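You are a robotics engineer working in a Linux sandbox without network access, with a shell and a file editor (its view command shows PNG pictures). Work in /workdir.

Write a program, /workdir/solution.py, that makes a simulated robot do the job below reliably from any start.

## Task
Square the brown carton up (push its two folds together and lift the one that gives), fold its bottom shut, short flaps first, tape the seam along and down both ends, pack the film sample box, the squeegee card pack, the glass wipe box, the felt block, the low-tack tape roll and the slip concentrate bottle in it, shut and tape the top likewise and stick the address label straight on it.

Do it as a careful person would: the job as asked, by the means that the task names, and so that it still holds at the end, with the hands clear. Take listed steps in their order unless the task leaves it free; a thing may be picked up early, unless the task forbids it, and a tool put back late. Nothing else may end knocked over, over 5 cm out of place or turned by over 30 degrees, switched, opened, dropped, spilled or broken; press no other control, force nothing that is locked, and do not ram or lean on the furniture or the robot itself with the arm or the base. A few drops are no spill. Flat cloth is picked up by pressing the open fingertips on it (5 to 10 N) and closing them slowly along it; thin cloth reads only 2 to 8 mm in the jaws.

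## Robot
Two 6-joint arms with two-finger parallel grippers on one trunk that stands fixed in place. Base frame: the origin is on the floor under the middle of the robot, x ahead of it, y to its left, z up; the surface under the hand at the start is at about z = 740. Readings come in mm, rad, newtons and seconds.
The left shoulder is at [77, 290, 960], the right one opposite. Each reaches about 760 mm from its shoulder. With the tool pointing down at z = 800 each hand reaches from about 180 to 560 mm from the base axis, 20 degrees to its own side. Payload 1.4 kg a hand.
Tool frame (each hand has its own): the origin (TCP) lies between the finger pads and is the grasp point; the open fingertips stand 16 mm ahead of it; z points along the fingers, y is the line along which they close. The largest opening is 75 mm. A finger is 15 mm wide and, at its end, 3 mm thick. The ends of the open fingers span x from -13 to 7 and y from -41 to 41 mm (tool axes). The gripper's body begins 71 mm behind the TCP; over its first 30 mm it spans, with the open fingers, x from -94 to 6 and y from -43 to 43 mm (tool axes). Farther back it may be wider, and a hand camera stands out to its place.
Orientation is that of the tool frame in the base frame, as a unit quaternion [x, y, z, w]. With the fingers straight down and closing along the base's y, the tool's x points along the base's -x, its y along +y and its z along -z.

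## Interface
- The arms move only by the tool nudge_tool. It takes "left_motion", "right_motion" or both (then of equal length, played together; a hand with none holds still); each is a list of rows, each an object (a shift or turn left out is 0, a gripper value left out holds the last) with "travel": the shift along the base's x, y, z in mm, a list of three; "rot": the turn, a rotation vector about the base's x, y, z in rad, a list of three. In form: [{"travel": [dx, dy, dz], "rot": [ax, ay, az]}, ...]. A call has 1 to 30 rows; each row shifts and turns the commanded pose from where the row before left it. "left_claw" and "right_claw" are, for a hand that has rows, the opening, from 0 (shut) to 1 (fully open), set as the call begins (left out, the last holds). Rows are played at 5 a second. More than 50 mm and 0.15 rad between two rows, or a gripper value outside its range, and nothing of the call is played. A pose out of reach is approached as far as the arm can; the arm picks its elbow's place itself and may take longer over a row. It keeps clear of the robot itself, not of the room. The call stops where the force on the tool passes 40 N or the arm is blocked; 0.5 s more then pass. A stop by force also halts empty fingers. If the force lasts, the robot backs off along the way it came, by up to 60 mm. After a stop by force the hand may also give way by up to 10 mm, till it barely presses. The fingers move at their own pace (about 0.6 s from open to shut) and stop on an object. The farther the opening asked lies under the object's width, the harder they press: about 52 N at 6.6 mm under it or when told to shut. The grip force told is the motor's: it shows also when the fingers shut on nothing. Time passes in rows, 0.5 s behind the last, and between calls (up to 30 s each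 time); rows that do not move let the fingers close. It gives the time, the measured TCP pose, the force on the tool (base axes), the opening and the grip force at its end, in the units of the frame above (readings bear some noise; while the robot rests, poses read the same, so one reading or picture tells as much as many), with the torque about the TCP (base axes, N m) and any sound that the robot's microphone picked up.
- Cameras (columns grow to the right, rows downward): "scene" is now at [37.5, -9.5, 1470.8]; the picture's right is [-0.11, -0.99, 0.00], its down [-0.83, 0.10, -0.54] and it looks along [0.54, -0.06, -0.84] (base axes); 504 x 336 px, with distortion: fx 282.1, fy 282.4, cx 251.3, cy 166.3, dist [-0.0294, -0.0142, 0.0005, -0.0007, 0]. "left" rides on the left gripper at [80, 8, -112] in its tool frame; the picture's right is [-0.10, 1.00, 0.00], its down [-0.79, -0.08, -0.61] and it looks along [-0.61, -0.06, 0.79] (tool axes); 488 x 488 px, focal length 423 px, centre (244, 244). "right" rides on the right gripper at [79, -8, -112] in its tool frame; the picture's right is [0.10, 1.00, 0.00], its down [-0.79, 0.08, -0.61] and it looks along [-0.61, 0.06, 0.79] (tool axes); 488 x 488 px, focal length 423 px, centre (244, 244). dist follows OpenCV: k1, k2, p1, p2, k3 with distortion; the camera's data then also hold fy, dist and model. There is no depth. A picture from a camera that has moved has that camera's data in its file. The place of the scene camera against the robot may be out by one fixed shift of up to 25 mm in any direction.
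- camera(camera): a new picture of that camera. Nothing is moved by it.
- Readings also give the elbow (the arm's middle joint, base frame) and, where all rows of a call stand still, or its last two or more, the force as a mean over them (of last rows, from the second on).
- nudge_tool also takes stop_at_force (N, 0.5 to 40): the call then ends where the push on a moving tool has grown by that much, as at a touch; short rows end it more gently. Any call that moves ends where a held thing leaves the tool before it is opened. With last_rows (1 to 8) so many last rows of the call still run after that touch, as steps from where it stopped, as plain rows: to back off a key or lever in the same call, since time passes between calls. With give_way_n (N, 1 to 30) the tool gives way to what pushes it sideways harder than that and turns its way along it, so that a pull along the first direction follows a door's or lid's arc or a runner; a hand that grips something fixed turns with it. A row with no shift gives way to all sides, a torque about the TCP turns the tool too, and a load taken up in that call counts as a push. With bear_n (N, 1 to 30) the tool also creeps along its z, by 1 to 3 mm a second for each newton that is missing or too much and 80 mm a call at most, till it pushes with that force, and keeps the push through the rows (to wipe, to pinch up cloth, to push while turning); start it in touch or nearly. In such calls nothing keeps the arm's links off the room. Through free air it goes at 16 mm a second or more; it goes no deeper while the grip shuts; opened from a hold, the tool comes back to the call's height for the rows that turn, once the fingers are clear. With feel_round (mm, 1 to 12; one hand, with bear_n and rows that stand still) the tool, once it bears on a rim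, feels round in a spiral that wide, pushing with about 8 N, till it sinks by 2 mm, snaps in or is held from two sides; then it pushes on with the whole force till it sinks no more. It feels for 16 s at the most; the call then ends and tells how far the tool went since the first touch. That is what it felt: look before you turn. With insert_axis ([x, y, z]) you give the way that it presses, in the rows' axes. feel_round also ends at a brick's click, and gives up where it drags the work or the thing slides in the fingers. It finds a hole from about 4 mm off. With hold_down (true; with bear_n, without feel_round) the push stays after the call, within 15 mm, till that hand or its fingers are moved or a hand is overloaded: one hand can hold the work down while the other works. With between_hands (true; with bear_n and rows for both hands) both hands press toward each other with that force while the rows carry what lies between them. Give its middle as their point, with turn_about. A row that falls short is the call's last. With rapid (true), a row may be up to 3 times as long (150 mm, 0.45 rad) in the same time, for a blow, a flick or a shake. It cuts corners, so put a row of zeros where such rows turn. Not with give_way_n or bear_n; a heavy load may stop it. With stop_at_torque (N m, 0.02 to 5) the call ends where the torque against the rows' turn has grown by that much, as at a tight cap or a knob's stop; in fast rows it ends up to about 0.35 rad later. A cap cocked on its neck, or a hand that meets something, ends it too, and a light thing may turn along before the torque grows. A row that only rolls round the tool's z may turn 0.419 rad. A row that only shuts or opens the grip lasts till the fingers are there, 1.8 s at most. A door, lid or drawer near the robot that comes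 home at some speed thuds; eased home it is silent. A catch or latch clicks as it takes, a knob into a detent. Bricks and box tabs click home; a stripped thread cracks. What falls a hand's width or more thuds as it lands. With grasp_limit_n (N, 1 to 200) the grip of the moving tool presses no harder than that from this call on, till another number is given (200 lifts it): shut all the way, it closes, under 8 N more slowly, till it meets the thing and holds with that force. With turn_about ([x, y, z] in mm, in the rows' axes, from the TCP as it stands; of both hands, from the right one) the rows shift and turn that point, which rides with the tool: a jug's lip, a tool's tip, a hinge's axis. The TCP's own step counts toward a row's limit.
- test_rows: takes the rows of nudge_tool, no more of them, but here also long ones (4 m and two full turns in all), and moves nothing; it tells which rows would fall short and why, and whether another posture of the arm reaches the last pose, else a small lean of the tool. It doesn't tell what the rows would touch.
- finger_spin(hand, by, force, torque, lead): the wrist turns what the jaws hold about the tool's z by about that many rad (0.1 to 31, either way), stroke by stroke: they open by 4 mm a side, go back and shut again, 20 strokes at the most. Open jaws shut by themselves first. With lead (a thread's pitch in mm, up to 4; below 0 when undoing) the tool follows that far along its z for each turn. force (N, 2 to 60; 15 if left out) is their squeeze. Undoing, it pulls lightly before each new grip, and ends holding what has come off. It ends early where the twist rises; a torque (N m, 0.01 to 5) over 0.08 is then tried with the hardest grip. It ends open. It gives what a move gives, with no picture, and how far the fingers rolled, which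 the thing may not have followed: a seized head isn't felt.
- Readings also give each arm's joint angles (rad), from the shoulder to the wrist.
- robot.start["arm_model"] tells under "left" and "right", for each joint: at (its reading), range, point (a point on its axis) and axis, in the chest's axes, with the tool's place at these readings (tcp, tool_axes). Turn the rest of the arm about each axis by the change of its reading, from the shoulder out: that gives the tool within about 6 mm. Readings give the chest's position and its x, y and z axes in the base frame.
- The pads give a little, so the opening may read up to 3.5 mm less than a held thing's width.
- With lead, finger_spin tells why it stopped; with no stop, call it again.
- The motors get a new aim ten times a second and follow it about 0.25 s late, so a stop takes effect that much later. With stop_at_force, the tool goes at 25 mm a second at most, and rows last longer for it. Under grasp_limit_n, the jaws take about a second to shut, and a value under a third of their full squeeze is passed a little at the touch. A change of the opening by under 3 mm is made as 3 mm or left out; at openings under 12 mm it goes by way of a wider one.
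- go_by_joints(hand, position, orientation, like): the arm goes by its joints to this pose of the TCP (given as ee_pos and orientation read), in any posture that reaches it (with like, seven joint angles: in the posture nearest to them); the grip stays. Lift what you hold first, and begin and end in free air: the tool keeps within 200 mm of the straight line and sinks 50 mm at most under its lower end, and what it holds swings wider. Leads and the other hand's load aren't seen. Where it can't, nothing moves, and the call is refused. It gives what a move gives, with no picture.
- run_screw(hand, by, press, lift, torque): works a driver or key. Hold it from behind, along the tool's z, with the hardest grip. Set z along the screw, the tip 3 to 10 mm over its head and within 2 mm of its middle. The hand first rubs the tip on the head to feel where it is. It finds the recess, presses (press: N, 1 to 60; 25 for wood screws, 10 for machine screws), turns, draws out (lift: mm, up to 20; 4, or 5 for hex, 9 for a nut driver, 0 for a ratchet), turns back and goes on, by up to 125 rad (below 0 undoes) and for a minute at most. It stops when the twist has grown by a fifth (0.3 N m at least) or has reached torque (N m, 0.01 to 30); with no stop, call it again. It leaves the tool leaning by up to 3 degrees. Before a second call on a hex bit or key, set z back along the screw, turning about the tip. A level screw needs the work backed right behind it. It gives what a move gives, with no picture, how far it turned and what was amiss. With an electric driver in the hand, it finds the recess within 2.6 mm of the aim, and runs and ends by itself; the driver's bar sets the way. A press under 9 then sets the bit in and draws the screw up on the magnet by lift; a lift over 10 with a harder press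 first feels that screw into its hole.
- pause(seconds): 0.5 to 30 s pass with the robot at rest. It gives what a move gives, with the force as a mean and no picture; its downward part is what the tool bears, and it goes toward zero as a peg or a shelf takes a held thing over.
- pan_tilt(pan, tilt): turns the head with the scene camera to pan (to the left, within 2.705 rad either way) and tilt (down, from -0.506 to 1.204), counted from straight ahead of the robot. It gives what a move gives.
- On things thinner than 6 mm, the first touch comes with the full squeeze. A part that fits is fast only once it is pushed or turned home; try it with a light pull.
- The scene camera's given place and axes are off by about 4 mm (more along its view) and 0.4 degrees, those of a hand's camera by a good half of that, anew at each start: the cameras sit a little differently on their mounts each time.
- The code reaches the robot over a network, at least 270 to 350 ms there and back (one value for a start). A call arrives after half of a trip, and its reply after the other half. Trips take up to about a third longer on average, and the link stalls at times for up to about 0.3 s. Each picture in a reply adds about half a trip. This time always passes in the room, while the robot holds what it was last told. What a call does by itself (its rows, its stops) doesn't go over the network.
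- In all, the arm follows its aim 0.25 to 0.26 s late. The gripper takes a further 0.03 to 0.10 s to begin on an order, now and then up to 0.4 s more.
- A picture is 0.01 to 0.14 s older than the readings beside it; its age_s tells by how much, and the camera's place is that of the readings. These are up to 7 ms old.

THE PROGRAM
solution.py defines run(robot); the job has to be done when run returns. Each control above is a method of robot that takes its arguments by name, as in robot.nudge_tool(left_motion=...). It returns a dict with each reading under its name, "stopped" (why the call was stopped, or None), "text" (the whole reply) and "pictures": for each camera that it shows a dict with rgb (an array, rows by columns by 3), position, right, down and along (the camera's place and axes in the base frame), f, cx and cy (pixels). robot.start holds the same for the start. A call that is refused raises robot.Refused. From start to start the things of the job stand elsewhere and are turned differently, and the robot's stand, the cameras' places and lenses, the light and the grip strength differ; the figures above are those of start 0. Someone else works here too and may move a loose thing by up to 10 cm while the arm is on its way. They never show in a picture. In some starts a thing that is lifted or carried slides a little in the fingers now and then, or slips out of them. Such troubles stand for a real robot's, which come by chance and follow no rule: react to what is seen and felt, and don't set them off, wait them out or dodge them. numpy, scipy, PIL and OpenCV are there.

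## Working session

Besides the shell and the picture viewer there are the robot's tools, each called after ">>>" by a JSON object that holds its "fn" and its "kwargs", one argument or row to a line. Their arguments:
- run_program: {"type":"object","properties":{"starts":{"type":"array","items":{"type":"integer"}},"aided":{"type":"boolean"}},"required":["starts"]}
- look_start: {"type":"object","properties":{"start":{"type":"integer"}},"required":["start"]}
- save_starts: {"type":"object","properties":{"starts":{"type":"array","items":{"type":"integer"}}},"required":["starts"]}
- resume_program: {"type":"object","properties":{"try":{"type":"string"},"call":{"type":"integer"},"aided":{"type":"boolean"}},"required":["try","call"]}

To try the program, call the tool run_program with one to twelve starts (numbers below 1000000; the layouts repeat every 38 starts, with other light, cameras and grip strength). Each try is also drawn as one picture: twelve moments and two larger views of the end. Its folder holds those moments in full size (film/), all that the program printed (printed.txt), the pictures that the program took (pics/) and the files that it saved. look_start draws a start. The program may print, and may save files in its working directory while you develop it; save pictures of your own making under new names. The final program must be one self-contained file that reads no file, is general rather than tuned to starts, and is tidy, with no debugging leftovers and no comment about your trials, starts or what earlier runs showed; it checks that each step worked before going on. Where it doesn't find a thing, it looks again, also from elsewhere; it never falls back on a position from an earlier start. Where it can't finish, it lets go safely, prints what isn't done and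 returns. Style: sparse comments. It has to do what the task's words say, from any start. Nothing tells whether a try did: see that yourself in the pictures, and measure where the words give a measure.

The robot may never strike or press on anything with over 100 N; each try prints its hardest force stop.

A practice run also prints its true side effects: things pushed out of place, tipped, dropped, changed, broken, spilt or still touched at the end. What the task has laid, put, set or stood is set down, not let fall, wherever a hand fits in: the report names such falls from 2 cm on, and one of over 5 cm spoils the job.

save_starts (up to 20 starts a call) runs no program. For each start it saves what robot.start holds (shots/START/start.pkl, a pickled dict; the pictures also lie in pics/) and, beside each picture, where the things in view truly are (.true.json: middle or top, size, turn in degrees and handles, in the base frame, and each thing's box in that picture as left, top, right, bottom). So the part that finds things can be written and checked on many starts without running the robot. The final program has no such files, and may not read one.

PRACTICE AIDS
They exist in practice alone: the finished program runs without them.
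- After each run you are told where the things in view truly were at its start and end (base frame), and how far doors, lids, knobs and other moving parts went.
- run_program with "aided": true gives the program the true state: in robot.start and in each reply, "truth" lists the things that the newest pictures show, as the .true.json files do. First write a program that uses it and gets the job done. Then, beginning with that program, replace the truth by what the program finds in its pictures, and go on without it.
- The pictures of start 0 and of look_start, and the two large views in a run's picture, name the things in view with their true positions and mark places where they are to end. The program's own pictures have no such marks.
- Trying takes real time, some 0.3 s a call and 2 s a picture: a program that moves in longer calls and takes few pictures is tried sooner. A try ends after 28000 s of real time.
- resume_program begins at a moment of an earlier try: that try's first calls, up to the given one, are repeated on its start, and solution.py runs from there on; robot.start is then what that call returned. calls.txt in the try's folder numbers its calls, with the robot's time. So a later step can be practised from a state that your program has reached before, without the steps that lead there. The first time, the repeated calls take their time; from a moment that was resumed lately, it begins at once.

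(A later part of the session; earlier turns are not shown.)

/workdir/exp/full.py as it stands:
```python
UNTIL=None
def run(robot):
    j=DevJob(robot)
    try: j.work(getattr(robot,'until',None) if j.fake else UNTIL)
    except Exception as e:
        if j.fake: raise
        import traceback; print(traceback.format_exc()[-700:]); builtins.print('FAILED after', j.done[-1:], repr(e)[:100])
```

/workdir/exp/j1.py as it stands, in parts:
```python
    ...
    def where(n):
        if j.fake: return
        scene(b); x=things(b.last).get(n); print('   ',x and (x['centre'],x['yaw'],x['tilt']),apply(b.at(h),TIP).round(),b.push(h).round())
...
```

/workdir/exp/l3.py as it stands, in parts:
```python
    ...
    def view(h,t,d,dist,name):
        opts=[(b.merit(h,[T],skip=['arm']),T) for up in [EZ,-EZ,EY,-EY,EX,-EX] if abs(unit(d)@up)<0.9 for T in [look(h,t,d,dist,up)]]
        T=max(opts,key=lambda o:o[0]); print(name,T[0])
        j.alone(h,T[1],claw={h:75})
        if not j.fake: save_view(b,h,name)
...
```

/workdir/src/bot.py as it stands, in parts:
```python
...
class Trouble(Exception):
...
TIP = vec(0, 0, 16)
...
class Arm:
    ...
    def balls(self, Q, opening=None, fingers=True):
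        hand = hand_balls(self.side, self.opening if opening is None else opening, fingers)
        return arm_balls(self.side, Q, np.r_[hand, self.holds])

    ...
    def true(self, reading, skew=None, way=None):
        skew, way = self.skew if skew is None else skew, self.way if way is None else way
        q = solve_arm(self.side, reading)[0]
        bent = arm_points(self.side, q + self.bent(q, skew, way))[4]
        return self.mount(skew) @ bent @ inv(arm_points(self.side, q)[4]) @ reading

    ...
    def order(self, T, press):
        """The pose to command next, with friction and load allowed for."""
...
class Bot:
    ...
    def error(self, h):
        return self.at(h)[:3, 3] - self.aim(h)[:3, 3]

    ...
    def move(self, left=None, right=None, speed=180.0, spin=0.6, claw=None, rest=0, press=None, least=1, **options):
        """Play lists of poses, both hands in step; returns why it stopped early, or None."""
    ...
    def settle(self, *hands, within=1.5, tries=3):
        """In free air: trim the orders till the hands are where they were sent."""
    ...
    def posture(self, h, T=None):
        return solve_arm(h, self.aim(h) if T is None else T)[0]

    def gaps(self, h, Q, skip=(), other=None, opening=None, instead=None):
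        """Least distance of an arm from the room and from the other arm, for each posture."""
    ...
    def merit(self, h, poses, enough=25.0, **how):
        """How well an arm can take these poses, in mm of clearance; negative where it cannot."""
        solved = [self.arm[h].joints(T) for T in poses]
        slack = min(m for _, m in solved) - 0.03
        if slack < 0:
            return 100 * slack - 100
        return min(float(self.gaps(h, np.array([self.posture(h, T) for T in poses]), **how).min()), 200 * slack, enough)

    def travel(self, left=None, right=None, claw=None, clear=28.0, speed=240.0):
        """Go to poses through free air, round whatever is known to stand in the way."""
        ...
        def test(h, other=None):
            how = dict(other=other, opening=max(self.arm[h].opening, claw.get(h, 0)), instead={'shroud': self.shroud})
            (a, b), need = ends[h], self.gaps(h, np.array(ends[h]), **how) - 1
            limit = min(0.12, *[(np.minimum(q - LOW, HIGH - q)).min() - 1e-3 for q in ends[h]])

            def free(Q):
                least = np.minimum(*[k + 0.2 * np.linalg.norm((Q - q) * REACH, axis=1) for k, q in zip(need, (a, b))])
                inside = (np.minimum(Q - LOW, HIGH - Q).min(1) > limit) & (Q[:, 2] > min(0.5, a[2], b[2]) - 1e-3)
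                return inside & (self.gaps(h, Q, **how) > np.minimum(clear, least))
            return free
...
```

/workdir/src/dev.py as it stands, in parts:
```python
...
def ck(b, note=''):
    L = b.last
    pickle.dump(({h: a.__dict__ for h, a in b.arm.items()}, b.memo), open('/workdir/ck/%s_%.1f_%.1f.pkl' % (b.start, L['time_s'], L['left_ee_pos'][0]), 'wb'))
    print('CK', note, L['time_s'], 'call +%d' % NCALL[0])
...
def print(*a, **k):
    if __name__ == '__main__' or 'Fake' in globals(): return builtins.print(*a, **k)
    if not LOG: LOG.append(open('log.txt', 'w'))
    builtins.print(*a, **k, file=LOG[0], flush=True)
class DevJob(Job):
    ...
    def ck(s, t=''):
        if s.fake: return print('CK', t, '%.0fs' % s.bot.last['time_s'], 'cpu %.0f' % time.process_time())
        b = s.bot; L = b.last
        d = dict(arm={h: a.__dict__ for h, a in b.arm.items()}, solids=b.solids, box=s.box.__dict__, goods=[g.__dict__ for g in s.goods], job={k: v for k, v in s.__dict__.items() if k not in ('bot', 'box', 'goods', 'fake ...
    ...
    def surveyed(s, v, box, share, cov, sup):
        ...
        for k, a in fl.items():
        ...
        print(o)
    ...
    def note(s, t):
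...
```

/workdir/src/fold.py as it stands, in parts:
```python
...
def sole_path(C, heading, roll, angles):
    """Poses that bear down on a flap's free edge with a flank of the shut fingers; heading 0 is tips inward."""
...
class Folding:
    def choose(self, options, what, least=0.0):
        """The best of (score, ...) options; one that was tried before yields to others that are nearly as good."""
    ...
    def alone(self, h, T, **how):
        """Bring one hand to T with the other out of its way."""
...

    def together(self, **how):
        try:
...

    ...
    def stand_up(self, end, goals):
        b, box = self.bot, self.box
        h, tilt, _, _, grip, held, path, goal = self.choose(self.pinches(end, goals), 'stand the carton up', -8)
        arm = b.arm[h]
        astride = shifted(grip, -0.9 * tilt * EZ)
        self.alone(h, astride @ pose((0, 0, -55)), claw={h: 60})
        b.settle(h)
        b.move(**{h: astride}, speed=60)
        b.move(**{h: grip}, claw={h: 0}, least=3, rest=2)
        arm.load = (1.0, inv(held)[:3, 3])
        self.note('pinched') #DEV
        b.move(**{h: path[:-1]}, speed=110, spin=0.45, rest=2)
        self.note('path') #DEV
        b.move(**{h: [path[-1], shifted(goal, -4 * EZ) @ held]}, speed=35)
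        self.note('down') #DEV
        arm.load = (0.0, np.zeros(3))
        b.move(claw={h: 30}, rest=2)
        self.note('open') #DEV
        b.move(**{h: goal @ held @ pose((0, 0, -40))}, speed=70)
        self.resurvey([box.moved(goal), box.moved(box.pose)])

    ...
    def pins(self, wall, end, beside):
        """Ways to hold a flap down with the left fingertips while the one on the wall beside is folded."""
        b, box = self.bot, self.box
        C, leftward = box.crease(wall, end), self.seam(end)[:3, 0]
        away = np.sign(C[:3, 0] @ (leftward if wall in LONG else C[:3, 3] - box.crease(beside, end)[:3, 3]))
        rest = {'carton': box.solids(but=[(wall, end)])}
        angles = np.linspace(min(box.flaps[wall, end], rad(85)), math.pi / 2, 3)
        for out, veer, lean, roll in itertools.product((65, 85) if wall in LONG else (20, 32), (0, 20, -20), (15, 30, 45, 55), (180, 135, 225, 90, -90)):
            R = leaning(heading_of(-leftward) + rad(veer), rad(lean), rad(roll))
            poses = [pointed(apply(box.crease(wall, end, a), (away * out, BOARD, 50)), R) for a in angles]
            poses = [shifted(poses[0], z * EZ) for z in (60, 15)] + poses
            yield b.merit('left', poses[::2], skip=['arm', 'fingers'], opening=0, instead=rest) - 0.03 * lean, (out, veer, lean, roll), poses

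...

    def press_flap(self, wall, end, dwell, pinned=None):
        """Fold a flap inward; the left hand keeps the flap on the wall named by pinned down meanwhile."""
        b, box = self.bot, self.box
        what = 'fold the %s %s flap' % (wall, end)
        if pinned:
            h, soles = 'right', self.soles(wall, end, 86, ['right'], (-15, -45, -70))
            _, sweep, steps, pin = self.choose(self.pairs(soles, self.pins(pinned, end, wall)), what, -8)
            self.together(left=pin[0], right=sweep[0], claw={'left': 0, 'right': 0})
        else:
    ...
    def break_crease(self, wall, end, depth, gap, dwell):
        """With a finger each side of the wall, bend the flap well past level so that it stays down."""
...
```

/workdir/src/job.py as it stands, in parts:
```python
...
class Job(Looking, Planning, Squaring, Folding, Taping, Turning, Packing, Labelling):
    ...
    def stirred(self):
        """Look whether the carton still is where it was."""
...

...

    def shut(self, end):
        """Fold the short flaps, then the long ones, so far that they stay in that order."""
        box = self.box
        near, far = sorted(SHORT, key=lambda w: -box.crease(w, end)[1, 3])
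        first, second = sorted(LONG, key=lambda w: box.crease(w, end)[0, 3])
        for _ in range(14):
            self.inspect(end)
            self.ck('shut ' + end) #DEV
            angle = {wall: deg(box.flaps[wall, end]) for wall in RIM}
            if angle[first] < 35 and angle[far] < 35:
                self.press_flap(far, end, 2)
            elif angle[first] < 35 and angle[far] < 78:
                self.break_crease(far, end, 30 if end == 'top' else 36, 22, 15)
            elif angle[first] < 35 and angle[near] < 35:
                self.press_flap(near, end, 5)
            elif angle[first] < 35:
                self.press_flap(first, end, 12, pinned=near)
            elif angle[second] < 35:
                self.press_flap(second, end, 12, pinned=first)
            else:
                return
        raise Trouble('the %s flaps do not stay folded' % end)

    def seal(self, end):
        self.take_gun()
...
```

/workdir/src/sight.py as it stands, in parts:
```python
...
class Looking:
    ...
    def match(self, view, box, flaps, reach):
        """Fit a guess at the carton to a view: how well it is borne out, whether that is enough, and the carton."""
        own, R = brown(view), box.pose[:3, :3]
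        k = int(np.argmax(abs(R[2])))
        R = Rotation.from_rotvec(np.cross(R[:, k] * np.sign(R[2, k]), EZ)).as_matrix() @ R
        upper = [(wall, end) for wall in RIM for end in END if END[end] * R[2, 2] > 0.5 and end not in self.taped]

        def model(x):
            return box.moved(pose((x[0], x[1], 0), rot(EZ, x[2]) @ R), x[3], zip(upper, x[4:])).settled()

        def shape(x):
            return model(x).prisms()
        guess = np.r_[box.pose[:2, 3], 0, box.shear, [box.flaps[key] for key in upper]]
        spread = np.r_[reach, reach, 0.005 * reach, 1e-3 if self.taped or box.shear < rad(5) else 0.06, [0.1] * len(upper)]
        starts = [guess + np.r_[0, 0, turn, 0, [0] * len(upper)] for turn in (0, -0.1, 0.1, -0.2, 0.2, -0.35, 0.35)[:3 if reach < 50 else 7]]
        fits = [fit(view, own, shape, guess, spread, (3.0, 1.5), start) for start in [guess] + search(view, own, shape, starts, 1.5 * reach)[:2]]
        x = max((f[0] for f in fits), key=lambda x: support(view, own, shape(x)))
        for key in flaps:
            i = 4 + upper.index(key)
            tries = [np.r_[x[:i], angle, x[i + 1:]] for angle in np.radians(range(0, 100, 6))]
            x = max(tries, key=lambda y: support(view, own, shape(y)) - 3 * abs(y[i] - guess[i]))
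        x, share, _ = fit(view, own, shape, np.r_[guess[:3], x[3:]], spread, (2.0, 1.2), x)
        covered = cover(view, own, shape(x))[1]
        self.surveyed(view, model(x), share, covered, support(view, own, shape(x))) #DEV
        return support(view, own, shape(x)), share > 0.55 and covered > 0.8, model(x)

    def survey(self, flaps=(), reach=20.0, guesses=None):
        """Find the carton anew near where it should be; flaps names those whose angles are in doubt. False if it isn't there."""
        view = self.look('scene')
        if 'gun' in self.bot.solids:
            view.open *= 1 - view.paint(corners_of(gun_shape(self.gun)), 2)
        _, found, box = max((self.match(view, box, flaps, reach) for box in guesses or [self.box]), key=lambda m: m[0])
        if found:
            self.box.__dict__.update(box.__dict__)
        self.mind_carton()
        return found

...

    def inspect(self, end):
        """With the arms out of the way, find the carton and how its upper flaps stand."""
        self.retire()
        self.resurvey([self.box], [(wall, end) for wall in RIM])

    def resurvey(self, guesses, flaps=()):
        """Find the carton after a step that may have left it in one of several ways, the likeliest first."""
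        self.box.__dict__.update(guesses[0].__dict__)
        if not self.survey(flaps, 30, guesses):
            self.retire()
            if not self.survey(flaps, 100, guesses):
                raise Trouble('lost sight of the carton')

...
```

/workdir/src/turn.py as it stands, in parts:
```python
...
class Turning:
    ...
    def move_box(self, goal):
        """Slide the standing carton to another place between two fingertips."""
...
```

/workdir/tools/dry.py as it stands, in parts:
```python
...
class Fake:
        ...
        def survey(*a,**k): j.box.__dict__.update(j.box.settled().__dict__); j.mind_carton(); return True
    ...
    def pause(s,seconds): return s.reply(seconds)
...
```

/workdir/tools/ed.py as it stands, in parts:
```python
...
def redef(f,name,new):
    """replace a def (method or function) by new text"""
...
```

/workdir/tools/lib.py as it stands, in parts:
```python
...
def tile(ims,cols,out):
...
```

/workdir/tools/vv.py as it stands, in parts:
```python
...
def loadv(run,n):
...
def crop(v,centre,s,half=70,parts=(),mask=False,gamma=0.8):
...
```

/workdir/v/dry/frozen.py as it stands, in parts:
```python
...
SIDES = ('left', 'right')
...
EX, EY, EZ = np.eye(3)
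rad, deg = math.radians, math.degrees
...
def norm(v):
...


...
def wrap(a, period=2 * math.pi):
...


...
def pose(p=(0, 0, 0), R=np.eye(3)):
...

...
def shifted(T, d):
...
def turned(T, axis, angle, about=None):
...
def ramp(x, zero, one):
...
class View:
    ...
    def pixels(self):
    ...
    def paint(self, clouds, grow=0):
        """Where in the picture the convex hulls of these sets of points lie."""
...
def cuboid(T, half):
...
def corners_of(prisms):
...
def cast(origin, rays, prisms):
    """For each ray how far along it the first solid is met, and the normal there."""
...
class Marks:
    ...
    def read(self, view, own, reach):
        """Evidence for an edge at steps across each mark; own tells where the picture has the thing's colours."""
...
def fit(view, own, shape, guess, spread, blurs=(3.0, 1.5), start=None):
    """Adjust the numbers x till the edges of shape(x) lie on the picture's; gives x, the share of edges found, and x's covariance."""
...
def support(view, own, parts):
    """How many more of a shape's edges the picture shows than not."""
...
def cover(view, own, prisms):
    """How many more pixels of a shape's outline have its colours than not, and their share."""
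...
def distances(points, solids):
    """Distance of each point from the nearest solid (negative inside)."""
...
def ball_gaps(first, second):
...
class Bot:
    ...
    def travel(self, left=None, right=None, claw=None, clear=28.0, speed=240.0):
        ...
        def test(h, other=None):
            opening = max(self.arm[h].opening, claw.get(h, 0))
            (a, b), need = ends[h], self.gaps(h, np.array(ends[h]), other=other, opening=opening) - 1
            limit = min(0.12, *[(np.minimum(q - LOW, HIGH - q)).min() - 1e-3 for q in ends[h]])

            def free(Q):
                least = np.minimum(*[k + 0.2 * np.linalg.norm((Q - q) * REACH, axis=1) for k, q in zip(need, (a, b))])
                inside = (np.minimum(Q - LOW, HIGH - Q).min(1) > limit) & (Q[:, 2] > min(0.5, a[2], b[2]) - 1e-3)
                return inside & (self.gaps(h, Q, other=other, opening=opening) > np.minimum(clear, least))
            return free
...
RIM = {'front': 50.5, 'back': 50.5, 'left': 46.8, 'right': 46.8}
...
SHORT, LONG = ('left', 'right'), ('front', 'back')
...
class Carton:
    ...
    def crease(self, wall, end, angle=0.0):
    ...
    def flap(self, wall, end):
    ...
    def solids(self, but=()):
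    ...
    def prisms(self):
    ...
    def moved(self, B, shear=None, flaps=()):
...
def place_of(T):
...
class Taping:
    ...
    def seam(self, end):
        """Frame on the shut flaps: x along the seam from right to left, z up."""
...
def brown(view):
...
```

View /workdir/v/a.png

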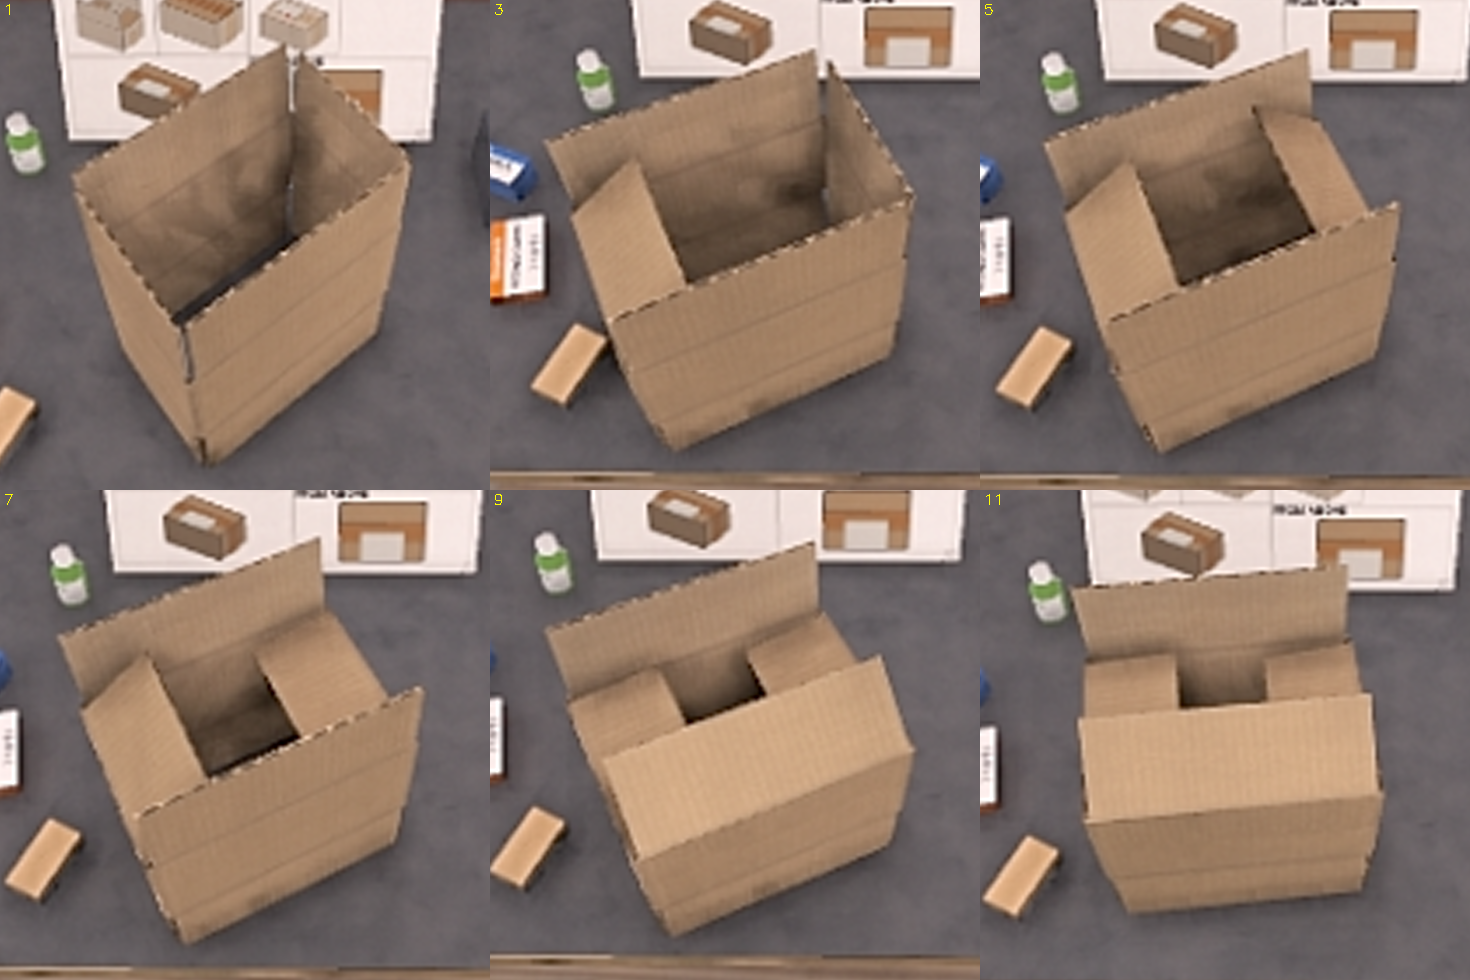

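```bash
cd /workdir; tools/e <<'E'
sub('find','''def gun_shape(G):''','''def read_flaps(view, own, box, keys):
    """The angles of these flaps at which the borders between the carton's boards best follow the picture's edges."""
    left, top, wide, high = cv2.boundingRect(view.paint(corners_of(box.moved(box.pose, flaps={key: -0.3 for key in keys}).prisms()), 4).astype(np.uint8))
    window = np.s_[top:top + high, left:left + wide]
    rays, clear = view.rays(view.pixels()[window]).reshape(-1, 3), view.open[window]
    colour = np.log(view.balanced[window] + 0.15)
    down, across = (np.linalg.norm(ndimage.gaussian_filter(colour, (0.9, 0.9, 0), order), axis=-1) for order in ((1, 0, 0), (0, 1, 0)))
    scale = 1 / np.maximum(np.hypot(down, across), EDGE[0])
    down, across = ((g * scale - EDGE[1]) * clear for g in (down, across))
    plain = (own[window] - 0.8) * clear * EDGE[2]

    def depth(solid):
        return cast(view.pose[:3, 3], rays, [cuboid(*solid)])[0].reshape(high, wide)
    angles = {key: np.radians(range(-10, 101 if key[0] in SHORT else 91, 5)) for key in keys}
    layers = {key: [depth(box.moved(box.pose, flaps={key: a}).flap(*key)) for a in angles[key]] for key in keys}
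    fixed = [np.full((high, wide), 1e5)] + [depth(solid) for solid in box.solids(but=keys)]
    ground, board = np.min(fixed, 0), np.argmin(fixed, 0) + len(keys) + 1

    def score(picks):
        nearest = np.argmin([ground] + [layers[key][k] for key, k in picks.items()], 0)
        ids = np.where(nearest > 0, nearest, board)
        edges = ((ids[1:] != ids[:-1]) * (down[1:] + down[:-1])).sum() + ((ids[:, 1:] != ids[:, :-1]) * (across[:, 1:] + across[:, :-1])).sum()
        surprise = sum(min(abs(angles[key][k] - box.flaps[key]), 0.6) for key, k in picks.items())
        return edges / 2 + plain[nearest > 0].sum() - EDGE[3] * surprise
    picks = {key: int(np.argmin(abs(angles[key] - box.flaps[key]))) for key in keys}
    for key in keys * 2:
        picks[key] = max(range(len(angles[key])), key=lambda k: score({**picks, key: k}))
    view.curves = {key: np.array([score({**picks, key: k}) for k in range(len(angles[key]))]) for key in keys} #DEV
    return {key: angles[key][k] for key, k in picks.items()}
EDGE = [0.06, 0.25, 0.1, 0]


def gun_shape(G):''')
E
cat > tools/flaptest.py <<'E'
import sys; sys.argv=sys.argv[:1]+sys.argv[1:]
__name__='x'; exec(open('/workdir/tools/vv.py').read())
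# (run, view, front, back, left, right)
D=[(61,37,0,-3,0,0),(61,39,0,-6,27,56),(61,40,0,-5,26,55),(61,41,-1,-5,60,55),(62,1,0,-5,0,0),(62,3,0,-4,53,0),(62,4,0,-4,53,0),(62,5,0,-4,53,50),(62,7,0,-4,53,97),(62,8,0,-4,53,97),(62,9,51,-4,85,97),(62,10,51,-4,85,97),(62,11,51,-5,86,96)]
V=[]
for r,n,*a in D:
    v=loadv(r,n); t=dict(zip([(w,'bottom') for w in RIM],a)); V.append((r,n,v,brown(v),v.true,t))
for P in eval(sys.argv[1]):
    EDGE[:]=P; print(P)
    for r,n,v,own,box,t in V:
        t0=time.time(); box=box.moved(shifted(box.pose,(1,-1,0)),flaps={k:0 for k in t}); e=read_flaps(v,own,box,list(t)); o=''
        for k in t:
            c=v.curves[k]; a=np.arange(len(c))*5-10; near=abs(a-t[k])<=10; far=abs(a-t[k])>20
            o+=' %s%3d/%3d m%4d'%(k[0][0],deg(e[k]),t[k],c[near].max()-c[far].max())
        print(r,n,o,'%.1fs'%(time.time()-t0))
E
python3 tools/flaptest.py "[(0.06,0.25,0.1,0)]"
```

```text
(no output)
```

```bash
cd /workdir; cat tools/mk.sh; tools/mk.sh exp/full.py; sed -i "s/^__name__='x'; exec(open('\/workdir\/tools\/vv.py').read())/exec(open('\/workdir\/tools\/vv.py').read().split(\"if __name__\")[0])/" tools/flaptest.py; python3 tools/flaptest.py "[(0.06,0.25,0.1,0)]"
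```

```text
#!/bin/bash
# mk.sh exp.py : dev build
cd /workdir; cat $(cat src/ORDER) src/dev.py "$@" > solution.py; python3 -m py_compile solution.py
(0.06, 0.25, 0.1, 0)
61 37  f  0/  0 m  59 b -5/ -3 m   4 l  0/  0 m  58 r  0/  0 m  23 0.5s
61 39  f  0/  0 m  54 b -5/ -6 m  29 l 25/ 27 m  22 r 40/ 56 m   0 0.5s
61 40  f -5/  0 m  18 b-10/ -5 m  22 l 20/ 26 m  23 r 90/ 55 m  -1 0.4s
61 41  f -5/ -1 m  25 b 20/ -5 m  -4 l 25/ 60 m -17 r 80/ 55 m  -4 0.4s
62 1  f  0/  0 m  62 b -5/ -5 m  29 l  0/  0 m  22 r  0/  0 m  19 0.5s
62 3  f  0/  0 m  57 b -5/ -4 m  51 l 55/ 53 m  17 r -5/  0 m  23 0.5s
62 4  f  0/  0 m  42 b -5/ -4 m  50 l 50/ 53 m  15 r  0/  0 m   6 0.5s
62 5  f  0/  0 m  48 b -5/ -4 m  63 l 55/ 53 m   7 r 95/ 50 m  -1 0.5s
62 7  f  0/  0 m  61 b -5/ -4 m  55 l 59/ 53 m   3 r100/ 97 m  26 0.5s
62 8  f  0/  0 m  22 b -5/ -4 m  52 l 75/ 53 m  -3 r100/ 97 m  12 0.5s
62 9  f 40/ 51 m   1 b -5/ -4 m  61 l 95/ 85 m  13 r100/ 97 m   5 0.5s
62 10  f 80/ 51 m -22 b 75/ -4 m -16 l  0/ 85 m  -4 r 85/ 97 m  -1 0.5s
62 11  f 45/ 51 m  20 b -5/ -5 m  55 l 95/ 86 m   6 r 10/ 96 m  -1 0.4s
```

```bash
cd /workdir; cat > /tmp/g.py <<'E'
exec(open('/workdir/tools/vv.py').read().split("if __name__")[0])
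ims=[]
for r,n in ((62,5),(62,7),(62,9),(62,11)):
    v=loadv(r,n); c=np.log(v.balanced+0.15)
    g=np.hypot(*[np.linalg.norm(ndimage.gaussian_filter(c,(0.9,0.9,0),o),axis=-1) for o in ((1,0,0),(0,1,0))])
    v.rgb=np.dstack([np.clip(g/0.15,0,1)*255]*3); ims.append(crop(v,v.true.pose[:3,3]+50*EZ,3,62,gamma=1))
for r,n in ((62,5),(62,7),(62,9),(62,11)):
    v=loadv(r,n); v.rgb=np.dstack([np.clip((v.light-0.5)/2.0,0,1)*255]*3); ims.append(crop(v,v.true.pose[:3,3]+50*EZ,3,62,gamma=1))
os.remove('v/a.png'); tile(ims,4,'v/a.png')
E
python3 /tmp/g.py
```

```text
(no output)
```

View /workdir/v/a.png

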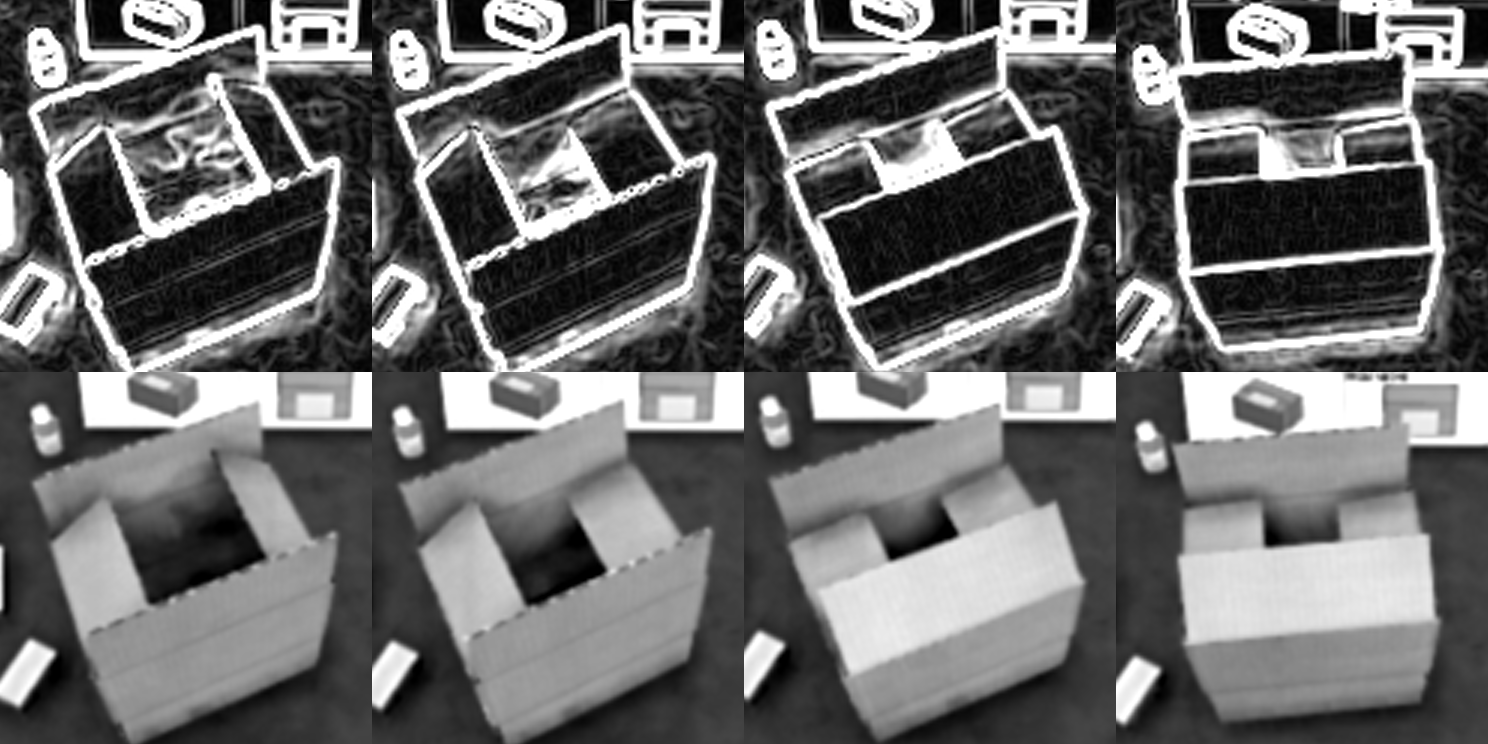

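```bash
cd /workdir; tools/e <<'E'
sub('find','''    colour = np.log(view.balanced[window] + 0.15)
    down, across = (np.linalg.norm(ndimage.gaussian_filter(colour, (0.9, 0.9, 0), order), axis=-1) for order in ((1, 0, 0), (0, 1, 0)))
    scale = 1 / np.maximum(np.hypot(down, across), EDGE[0])
    down, across = ((g * scale - EDGE[1]) * clear for g in (down, across))
    plain = (own[window] - 0.8) * clear * EDGE[2]
''','''    own = own[window]
    colour = view.balanced[window] / np.median(view.light[window][own > 0.4 * own.max()])
    down, across = (np.linalg.norm(ndimage.gaussian_filter(colour, (0.8, 0.8, 0), order), axis=-1) for order in ((1, 0, 0), (0, 1, 0)))
    slope = np.hypot(down, across) + 1e-6
    sharp = np.clip((slope - EDGE[4] * ndimage.median_filter(slope, 9)) / EDGE[0], 0, 1)
    down, across = ((g / slope * sharp - EDGE[1]) * clear for g in (down, across))
    plain = (own * ramp(colour.max(-1), 0.5, 0.75) - 0.9 - EDGE[5] * sharp) * clear * EDGE[2]
''')
sub('find',"edges / 2 + plain[nearest > 0].sum()","edges / 2 + plain[(nearest > 0) & (cv2.morphologyEx(ids.astype(np.uint8), cv2.MORPH_GRADIENT, np.ones((3, 3))) == 0)].sum()")
sub('find',"EDGE = [0.06, 0.25, 0.1, 0]","EDGE = [0.06, 0.25, 0.1, 0, 1, 1]")
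E
python3 tools/flaptest.py "[(0.06,0.2,0.15,0,1,1),(0.04,0.2,0.3,0,1,0.5)]"
```

```text
(0.06, 0.2, 0.15, 0, 1, 1)
61 37  f  0/  0 m 161 b -5/ -3 m  19 l  0/  0 m 121 r  0/  0 m  37 0.5s
61 39  f  0/  0 m 123 b -5/ -6 m  26 l 25/ 27 m  36 r 55/ 56 m  11 0.5s
61 40  f -5/  0 m  33 b -5/ -5 m  28 l 25/ 26 m  30 r 90/ 55 m  -1 0.5s
61 41  f -5/ -1 m  54 b 25/ -5 m  -6 l 25/ 60 m  -4 r 40/ 55 m   9 0.5s
62 1  f  0/  0 m 168 b -5/ -5 m  41 l  0/  0 m  82 r  0/  0 m  25 0.5s
62 3  f  0/  0 m 189 b -5/ -4 m  73 l 50/ 53 m  56 r  0/  0 m  33 0.6s
62 4  f  0/  0 m 190 b -5/ -4 m  66 l 50/ 53 m  53 r  0/  0 m  26 0.6s
62 5  f  0/  0 m 167 b -5/ -4 m  74 l 50/ 53 m  60 r 50/ 50 m  33 0.5s
62 7  f  0/  0 m 150 b -5/ -4 m  72 l 50/ 53 m  55 r 85/ 97 m  22 0.5s
62 8  f  0/  0 m  28 b -5/ -4 m  44 l 50/ 53 m  23 r 85/ 97 m   2 0.4s
62 9  f 40/ 51 m   9 b -5/ -4 m  73 l 95/ 85 m   9 r100/ 97 m  12 0.4s
62 10  f 40/ 51 m -15 b -5/ -4 m   2 l  0/ 85 m  -1 r100/ 97 m   2 0.5s
62 11  f 45/ 51 m  25 b -5/ -5 m  55 l 95/ 86 m   5 r 10/ 96 m  -2 0.4s
(0.04, 0.2, 0.3, 0, 1, 0.5)
61 37  f  0/  0 m 216 b -5/ -3 m  18 l  0/  0 m 150 r  0/  0 m  40 0.5s
61 39  f  0/  0 m 186 b -5/ -6 m  29 l 25/ 27 m  35 r 55/ 56 m  12 0.5s
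61 40  f -5/  0 m  38 b -5/ -5 m  29 l 25/ 26 m  31 r 90/ 55 m  -1 0.4s
61 41  f -5/ -1 m  77 b 25/ -5 m  -7 l 25/ 60 m  -5 r 40/ 55 m  14 0.4s
62 1  f  0/  0 m 227 b -5/ -5 m  45 l  0/  0 m 100 r  0/  0 m  26 0.5s
62 3  f  0/  0 m 242 b -5/ -4 m  78 l 50/ 53 m  59 r  0/  0 m  35 0.6s
62 4  f  0/  0 m 244 b -5/ -4 m  76 l 50/ 53 m  56 r  0/  0 m  28 0.6s
62 5  f  0/  0 m 219 b -5/ -4 m  76 l 50/ 53 m  61 r 50/ 50 m  37 0.5s
62 7  f  0/  0 m 192 b -5/ -4 m  76 l 50/ 53 m  62 r 85/ 97 m  22 0.6s
62 8  f  0/  0 m  29 b -5/ -4 m  52 l 50/ 53 m  23 r 85/ 97 m   2 0.5s
62 9  f 40/ 51 m   5 b -5/ -4 m  80 l 95/ 85 m  13 r100/ 97 m  14 0.6s
62 10  f 80/ 51 m -19 b 35/ -4 m  -1 l  0/ 85 m  -3 r100/ 97 m   2 0.6s
62 11  f 45/ 51 m  23 b -5/ -5 m  63 l 95/ 86 m   8 r 10/ 96 m   0 0.5s
```

```bash
cd /workdir; tools/e <<'E'
redef('find','read_flaps','''
def read_flaps(view, own, box, keys):
    """The angles of these flaps at which the borders between the carton's boards best follow the picture's edges."""
    left, top, wide, high = cv2.boundingRect(view.paint(corners_of(box.moved(box.pose, flaps={key: -0.3 for key in keys}).prisms()), 4).astype(np.uint8))
    window = np.s_[top:top + high, left:left + wide]
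    rays, clear, own = view.rays(view.pixels()[window]).reshape(-1, 3), view.open[window], own[window]
    colour = view.balanced[window] / np.median(view.light[window][own >= 0.4 * own.max()])
    down, across = (np.linalg.norm(ndimage.gaussian_filter(colour, (0.8, 0.8, 0), order), axis=-1) for order in ((1, 0, 0), (0, 1, 0)))
    slope = np.hypot(down, across) + 1e-6
    sharp = ramp(slope - ndimage.median_filter(slope, 9), 0, 0.05)
    down, across = ((g / slope * sharp - 0.2) * clear for g in (down, across))
    plain = 0.25 * (own * ramp(colour.max(-1), 0.5, 0.75) - 0.9 - 0.7 * sharp) * clear

    def depth(solid):
        return cast(view.pose[:3, 3], rays, [cuboid(*solid)])[0].reshape(high, wide)
    angles = {key: np.radians(range(-10, 101 if key[0] in SHORT else 91, 5)) for key in keys}
    layers = {key: [depth(box.moved(box.pose, flaps={key: a}).flap(*key)) for a in angles[key]] for key in keys}
    fixed = [np.full((high, wide), 1e5)] + [depth(solid) for solid in box.solids(but=keys)]
    ground, board = np.min(fixed, 0), np.argmin(fixed, 0) + len(keys) + 1

    def score(picks):
        nearest = np.argmin([ground] + [layers[key][k] for key, k in picks.items()], 0)
        ids = np.where(nearest > 0, nearest, board).astype(np.uint8)
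        edges = ((ids[1:] != ids[:-1]) * (down[1:] + down[:-1])).sum() + ((ids[:, 1:] != ids[:, :-1]) * (across[:, 1:] + across[:, :-1])).sum()
        faces = plain[(nearest > 0) & (cv2.morphologyEx(ids, cv2.MORPH_GRADIENT, np.ones((3, 3))) == 0)].sum()
        return edges / 2 + faces - 15 * sum(min(abs(angles[key][k] - box.flaps[key]), 0.6) for key, k in picks.items())
    picks = {key: int(np.argmin(abs(angles[key] - box.flaps[key]))) for key in keys}
    for key in keys * 2:
        picks[key] = max(range(len(angles[key])), key=lambda k: score({**picks, key: k}))
    view.curves = {key: np.array([score({**picks, key: k}) for k in range(len(angles[key]))]) for key in keys} #DEV
    return {key: angles[key][k] for key, k in picks.items()}
''')
sub('find',"EDGE = [0.06, 0.25, 0.1, 0, 1, 1]\n","")
sub('sight','''        for key in flaps:
            i = 4 + upper.index(key)
            tries = [np.r_[x[:i], angle, x[i + 1:]] for angle in np.radians(range(0, 100, 6))]
            x = max(tries, key=lambda y: support(view, own, shape(y)) - 3 * abs(y[i] - guess[i]))
        x, share, _ = fit(view, own, shape, np.r_[guess[:3], x[3:]], spread, (2.0, 1.2), x)
        covered = cover(view, own, shape(x))[1]
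        self.surveyed(view, model(x), share, covered, support(view, own, shape(x))) #DEV
        return support(view, own, shape(x)), share > 0.55 and covered > 0.8, model(x)
''','''        x[4:] = guess[4:]
        if flaps and upper:
            x[4:] = list(read_flaps(view, own, model(x), upper).values())
        x, share, _ = fit(view, own, shape, np.r_[guess[:3], x[3:]], spread, (2.0, 1.2), x)
        covered, borne = cover(view, own, shape(x))[1], support(view, own, shape(x))
        x[4:] = x[4:] if flaps else guess[4:]
        self.surveyed(view, model(x), share, covered, borne) #DEV
        return borne, share > 0.55 and covered > 0.8, model(x)
''')
sub('sight',"[0.1] * len(upper)]","[0.05] * len(upper)]")
sub('sight','''    def survey(self, flaps=(), reach=20.0, guesses=None):
        """Find the carton anew near where it should be; flaps names those whose angles are in doubt. False if it isn't there."""''','''    def survey(self, flaps=False, reach=20.0, guesses=None):
        """Find the carton anew near where it should be, on request with its upper flaps' angles. False if it isn't there."""''')
sub('sight',"def resurvey(self, guesses, flaps=()):","def resurvey(self, guesses, flaps=False):")
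sub('sight',"    def inspect(self, end):","    def inspect(self):")
sub('sight',"self.resurvey([self.box], [(wall, end) for wall in RIM])","self.resurvey([self.box], True)")
sub('bot','''            how = dict(other=other, opening=max(self.arm[h].opening, claw.get(h, 0)), instead={'shroud': self.shroud})
            (a, b), need = ends[h], self.gaps(h, np.array(ends[h]), **how) - 1
''','''            opening = max(self.arm[h].opening, claw.get(h, 0))

            def room(Q):
                centres, radii = self.arm[h].balls(Q, opening)
                return np.array([self.gaps(h, Q, other=other, opening=opening), (distances(centres, self.shroud) - radii).min(1) + 15])
            (a, b), need = ends[h], room(np.array(ends[h])).T[..., None] - 1
''')
sub('bot',"inside & (self.gaps(h, Q, **how) > np.minimum(clear, least))","inside & (room(Q) > np.minimum(clear, least)).all(0)")
sub('fold',"b.move(**{h: goal @ held @ pose((0, 0, -40))}, speed=70)","b.move(**{h: [goal @ held @ pose((0, 0, -40)), shifted(goal @ held @ pose((0, 0, -50)), 15 * EZ)]}, speed=70)")
redef('fold','soles','''
    def soles(self, wall, end, hands, shifts):
        """Ways to fold a flap inward, each with its score."""
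        b, box = self.bot, self.box
        angles = np.linspace(deg(box.flaps[wall, end]), 86, 10)
        rest = {'carton': box.solids(but=[(wall, end)] + [(w, end) for w in RIM if box.flaps[w, end] > rad(30 if wall in LONG else 70)])}
        for h, shift, heading, roll in itertools.product(hands, shifts, (0, 20, -20, 180, 160, 200), range(-90, 91, 30)):
            C = shifted(box.crease(wall, end), shift * self.seam(end)[:3, 0])
            steps = list(sole_path(C, rad(heading), rad(roll), angles))
            sweep = [shifted(steps[0][0], 30 * EZ)] + [T for T, _, _ in steps[::3]]
            score = b.merit(h, sweep, skip=['arm'], opening=0, instead=rest)
            yield score - 10 * abs(math.sin(rad(heading))) - 0.04 * (abs(roll) + abs(shift)), h, shift, heading, roll, sweep, steps
''')
redef('fold','pairs','''
    def pairs(self, soles, pins, besides=()):
        """Ways to fold a flap with the right hand while the left one, also clear of some poses besides, pins another."""
        b = self.bot
        soles, pins = (sorted(options, key=lambda o: -o[0])[:n] for options, n in ((soles, 20), (pins, 50)))
        down, up = (b.arm['left'].balls(np.array([b.posture('left', o[-1][k]) for o in pins]), 0) for k in (-1, 0))
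        for score, _, *way, sweep, steps in soles:
            right = [b.arm['right'].balls(b.posture('right', T), 0) for T in [*sweep, *besides]]
            room = np.min([ball_gaps(down, r) for r in right] + [ball_gaps(up, right[-1 if besides else 0])], 0) - 8
            for (own, *how, poses), gap in zip(pins, room):
                yield min(score, own, gap) + 0.1 * min(own, gap, 25), *way, *how, sweep, steps, poses

    def pin(self, poses, force):
        b = self.bot
        b.move(left=poses[1], speed=80)
        b.settle('left', within=2)
        b.move(left=poses[2:], press={'left': -force * EZ}, speed=35)
        self.note('pinned') #DEV

    def unpin(self, poses):
        self.bot.move(left=poses[1::-1], press={'left': np.zeros(3)}, speed=80)

    def bear(self, h, steps, force):
        """Bring a flap down under the hand's flank; gives the poses passed, which are all unless it jammed or was missed."""
        b = self.bot
        b.settle(h, within=2.5)
        b.move(**{h: steps[0][0]}, speed=50)
        for begin, end in ((1, 3), (3, 5), (5, 7), (7, 10)):
            b.arm[h].contact = steps[end - 2][1]
            stop = b.move(**{h: [T for T, _, _ in steps[begin:end]]}, press={h: force * steps[end - 1][2]}, speed=35)
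            self.note('press') #DEV
            if stop or not -28 < b.error(h)[2] < 22:
                return [T for T, _, _ in steps[:end - 1]]
        return [T for T, _, _ in steps]

    def ease(self, h, passed, above):
        back = passed[-2:2:-1] + [shifted(passed[min(2, len(passed) - 1)], 15 * EZ), above]
        self.bot.move(**{h: back}, press={h: np.zeros(3)}, speed=90)
        self.bot.arm[h].contact = TIP
''')
sub('fold',"(out, veer, lean, roll), poses","out, veer, lean, roll, poses")
redef('fold','press_flap','''
    def fold_short(self, wall, end, dwell):
        b = self.bot
        h, *_, sweep, steps = self.choose(self.soles(wall, end, SIDES, [0]), 'fold a short %s flap' % end, -8)
        self.alone(h, sweep[0], claw={h: 0})
        if not self.stirred():
            passed = self.bear(h, steps, 5.5)
            if len(passed) == len(steps):
                b.pause(dwell)
                self.box.flaps[wall, end] = rad(50)
            self.ease(h, passed, sweep[0])

    def long_ways(self, wall, end, pins, besides=()):
        return self.pairs(self.soles(wall, end, ['right'], (-15, -45, -70)), pins, besides)

    def fold_long(self, end, near, first, second):
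        """Fold both long flaps with the right hand, while the left pins the near short flap and then the first long one."""
        b, box = self.bot, self.box
        what = 'fold the long %s flaps' % end
        *_, sweep, steps, pin = self.choose(self.long_ways(first, end, self.pins(near, end, first)), what, -8)
        self.together(left=pin[0], right=sweep[0], claw={'left': 0, 'right': 0})
        if self.stirred():
            return
        self.pin(pin, 3.5)
        passed = self.bear('right', steps, 8.0)
        self.unpin(pin)
        if len(passed) == len(steps):
            box.flaps.update({(first, end): rad(90), (near, end): rad(90)})
            self.survey()
            pin = self.choose(self.long_ways(second, end, self.pins(first, end, second), sweep), what, -8)[-1]
            b.travel(left=pin[0])
            self.pin(pin, 6.5)
            self.ease('right', passed, sweep[0])
            self.survey()
            *_, sweep, steps, _ = self.choose(self.long_ways(second, end, [(25, pin[-1:])]), what, -8)
            b.travel(right=sweep[0])
            passed = self.bear('right', steps, 8.0)
            if len(passed) == len(steps):
                b.pause(15)
                box.flaps[second, end] = rad(52)
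            self.unpin([pin[0], shifted(pin[1], 10 * EZ)])
            box.flaps[first, end] = rad(52)
        self.ease('right', passed, sweep[0])
''')
redef('job','bring','''
    def bring(self, spot, within=20):
        for _ in range(4):
            change = spot - place_of(self.box.pose)
            change[2] = wrap(change[2], math.pi)
            if norm(change * (1, 1, 200)) < within:
                return
            self.move_box(shifted(turned(self.box.pose, EZ, change[2]), (*change[:2], 0)))
''')
redef('job','shut','''
    def shut(self, end):
        """Fold the short flaps, then the long ones, so far that they stay in that order."""
        box = self.box
        for _ in range(14):
            self.inspect()
            self.ck('shut ' + end) #DEV
            angle = {wall: deg(box.flaps[wall, end]) for wall in RIM}
            braced = self.taped or max(angle[wall] for wall in SHORT) > 35
            self.bring(self.tape_spot, 35 if braced else 90)
            near, far = sorted(SHORT, key=lambda w: -box.crease(w, end)[1, 3])
            first, second = sorted(LONG, key=lambda w: box.crease(w, end)[0, 3])
            if min(angle[first], angle[second]) > 35:
                return
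            if angle[first] < 35 and angle[far] < 35:
                self.fold_short(far, end, 2)
            elif angle[first] < 35 and angle[far] < 72:
                self.break_crease(far, end, 30 if end == 'top' else 36, 22, 15)
            elif angle[first] < 35 and angle[near] < 35:
                self.fold_short(near, end, 5)
            else:
                self.fold_long(end, near, first, second)
        raise Trouble('the %s flaps do not stay folded' % end)
''')
E
U='fold the bottom' timeout 500 python3 tools/dry.py runs/061_start15/ck_240*  | cut -c1-150; grep TROUBLE v/dry/*.txt
```

```text
== runs/061_start15/ck_240.6_0.557_208.0_stand-it-bottom-up.pkl
CK shut bottom 4s cpu 1
   choose fold a short bottom flap [-0.8, 'right', 0, 200, 30]
CK shut bottom 27s cpu 1
   choose set the right bottom flap [-1.3, 'right', -35]
CK shut bottom 60s cpu 2
   choose fold a short bottom flap [0.4, 'right', 0, 20, 30]
CK shut bottom 88s cpu 3
   choose fold the long bottom flaps [7.3, -70, -20, 90, 32, -20, 45, -90]
   choose fold the long bottom flaps [0.2, -45, 160, 90, 85, 0, 45, -90]
   choose fold the long bottom flaps [0.3, -45, 160, 90]
CK shut bottom 152s cpu 8
CK fold the bottom 152s cpu 8
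dry: 51 calls, 152 s sim, 7.1 s cpu
v/dry/1.txt:TROUBLE found no way to take the label (-92) after ['put the tape gun back']
v/dry/14.txt:TROUBLE found no way to take the label (-94) after ['put the tape gun back']
v/dry/16.txt:TROUBLE found no way to reach the glass wipe box after ['turn it over']
v/dry/17.txt:TROUBLE found no way to put the glass wipe box down after ['turn it over']
v/dry/5.txt:TROUBLE found no way to reach the glass wipe box (-1) after ['turn it over']
v/dry/6.txt:TROUBLE found no way to reach the felt block after ['film sample box']
v/dry/7.txt:TROUBLE no free way for the left arm after ['squeegee card pack']
```

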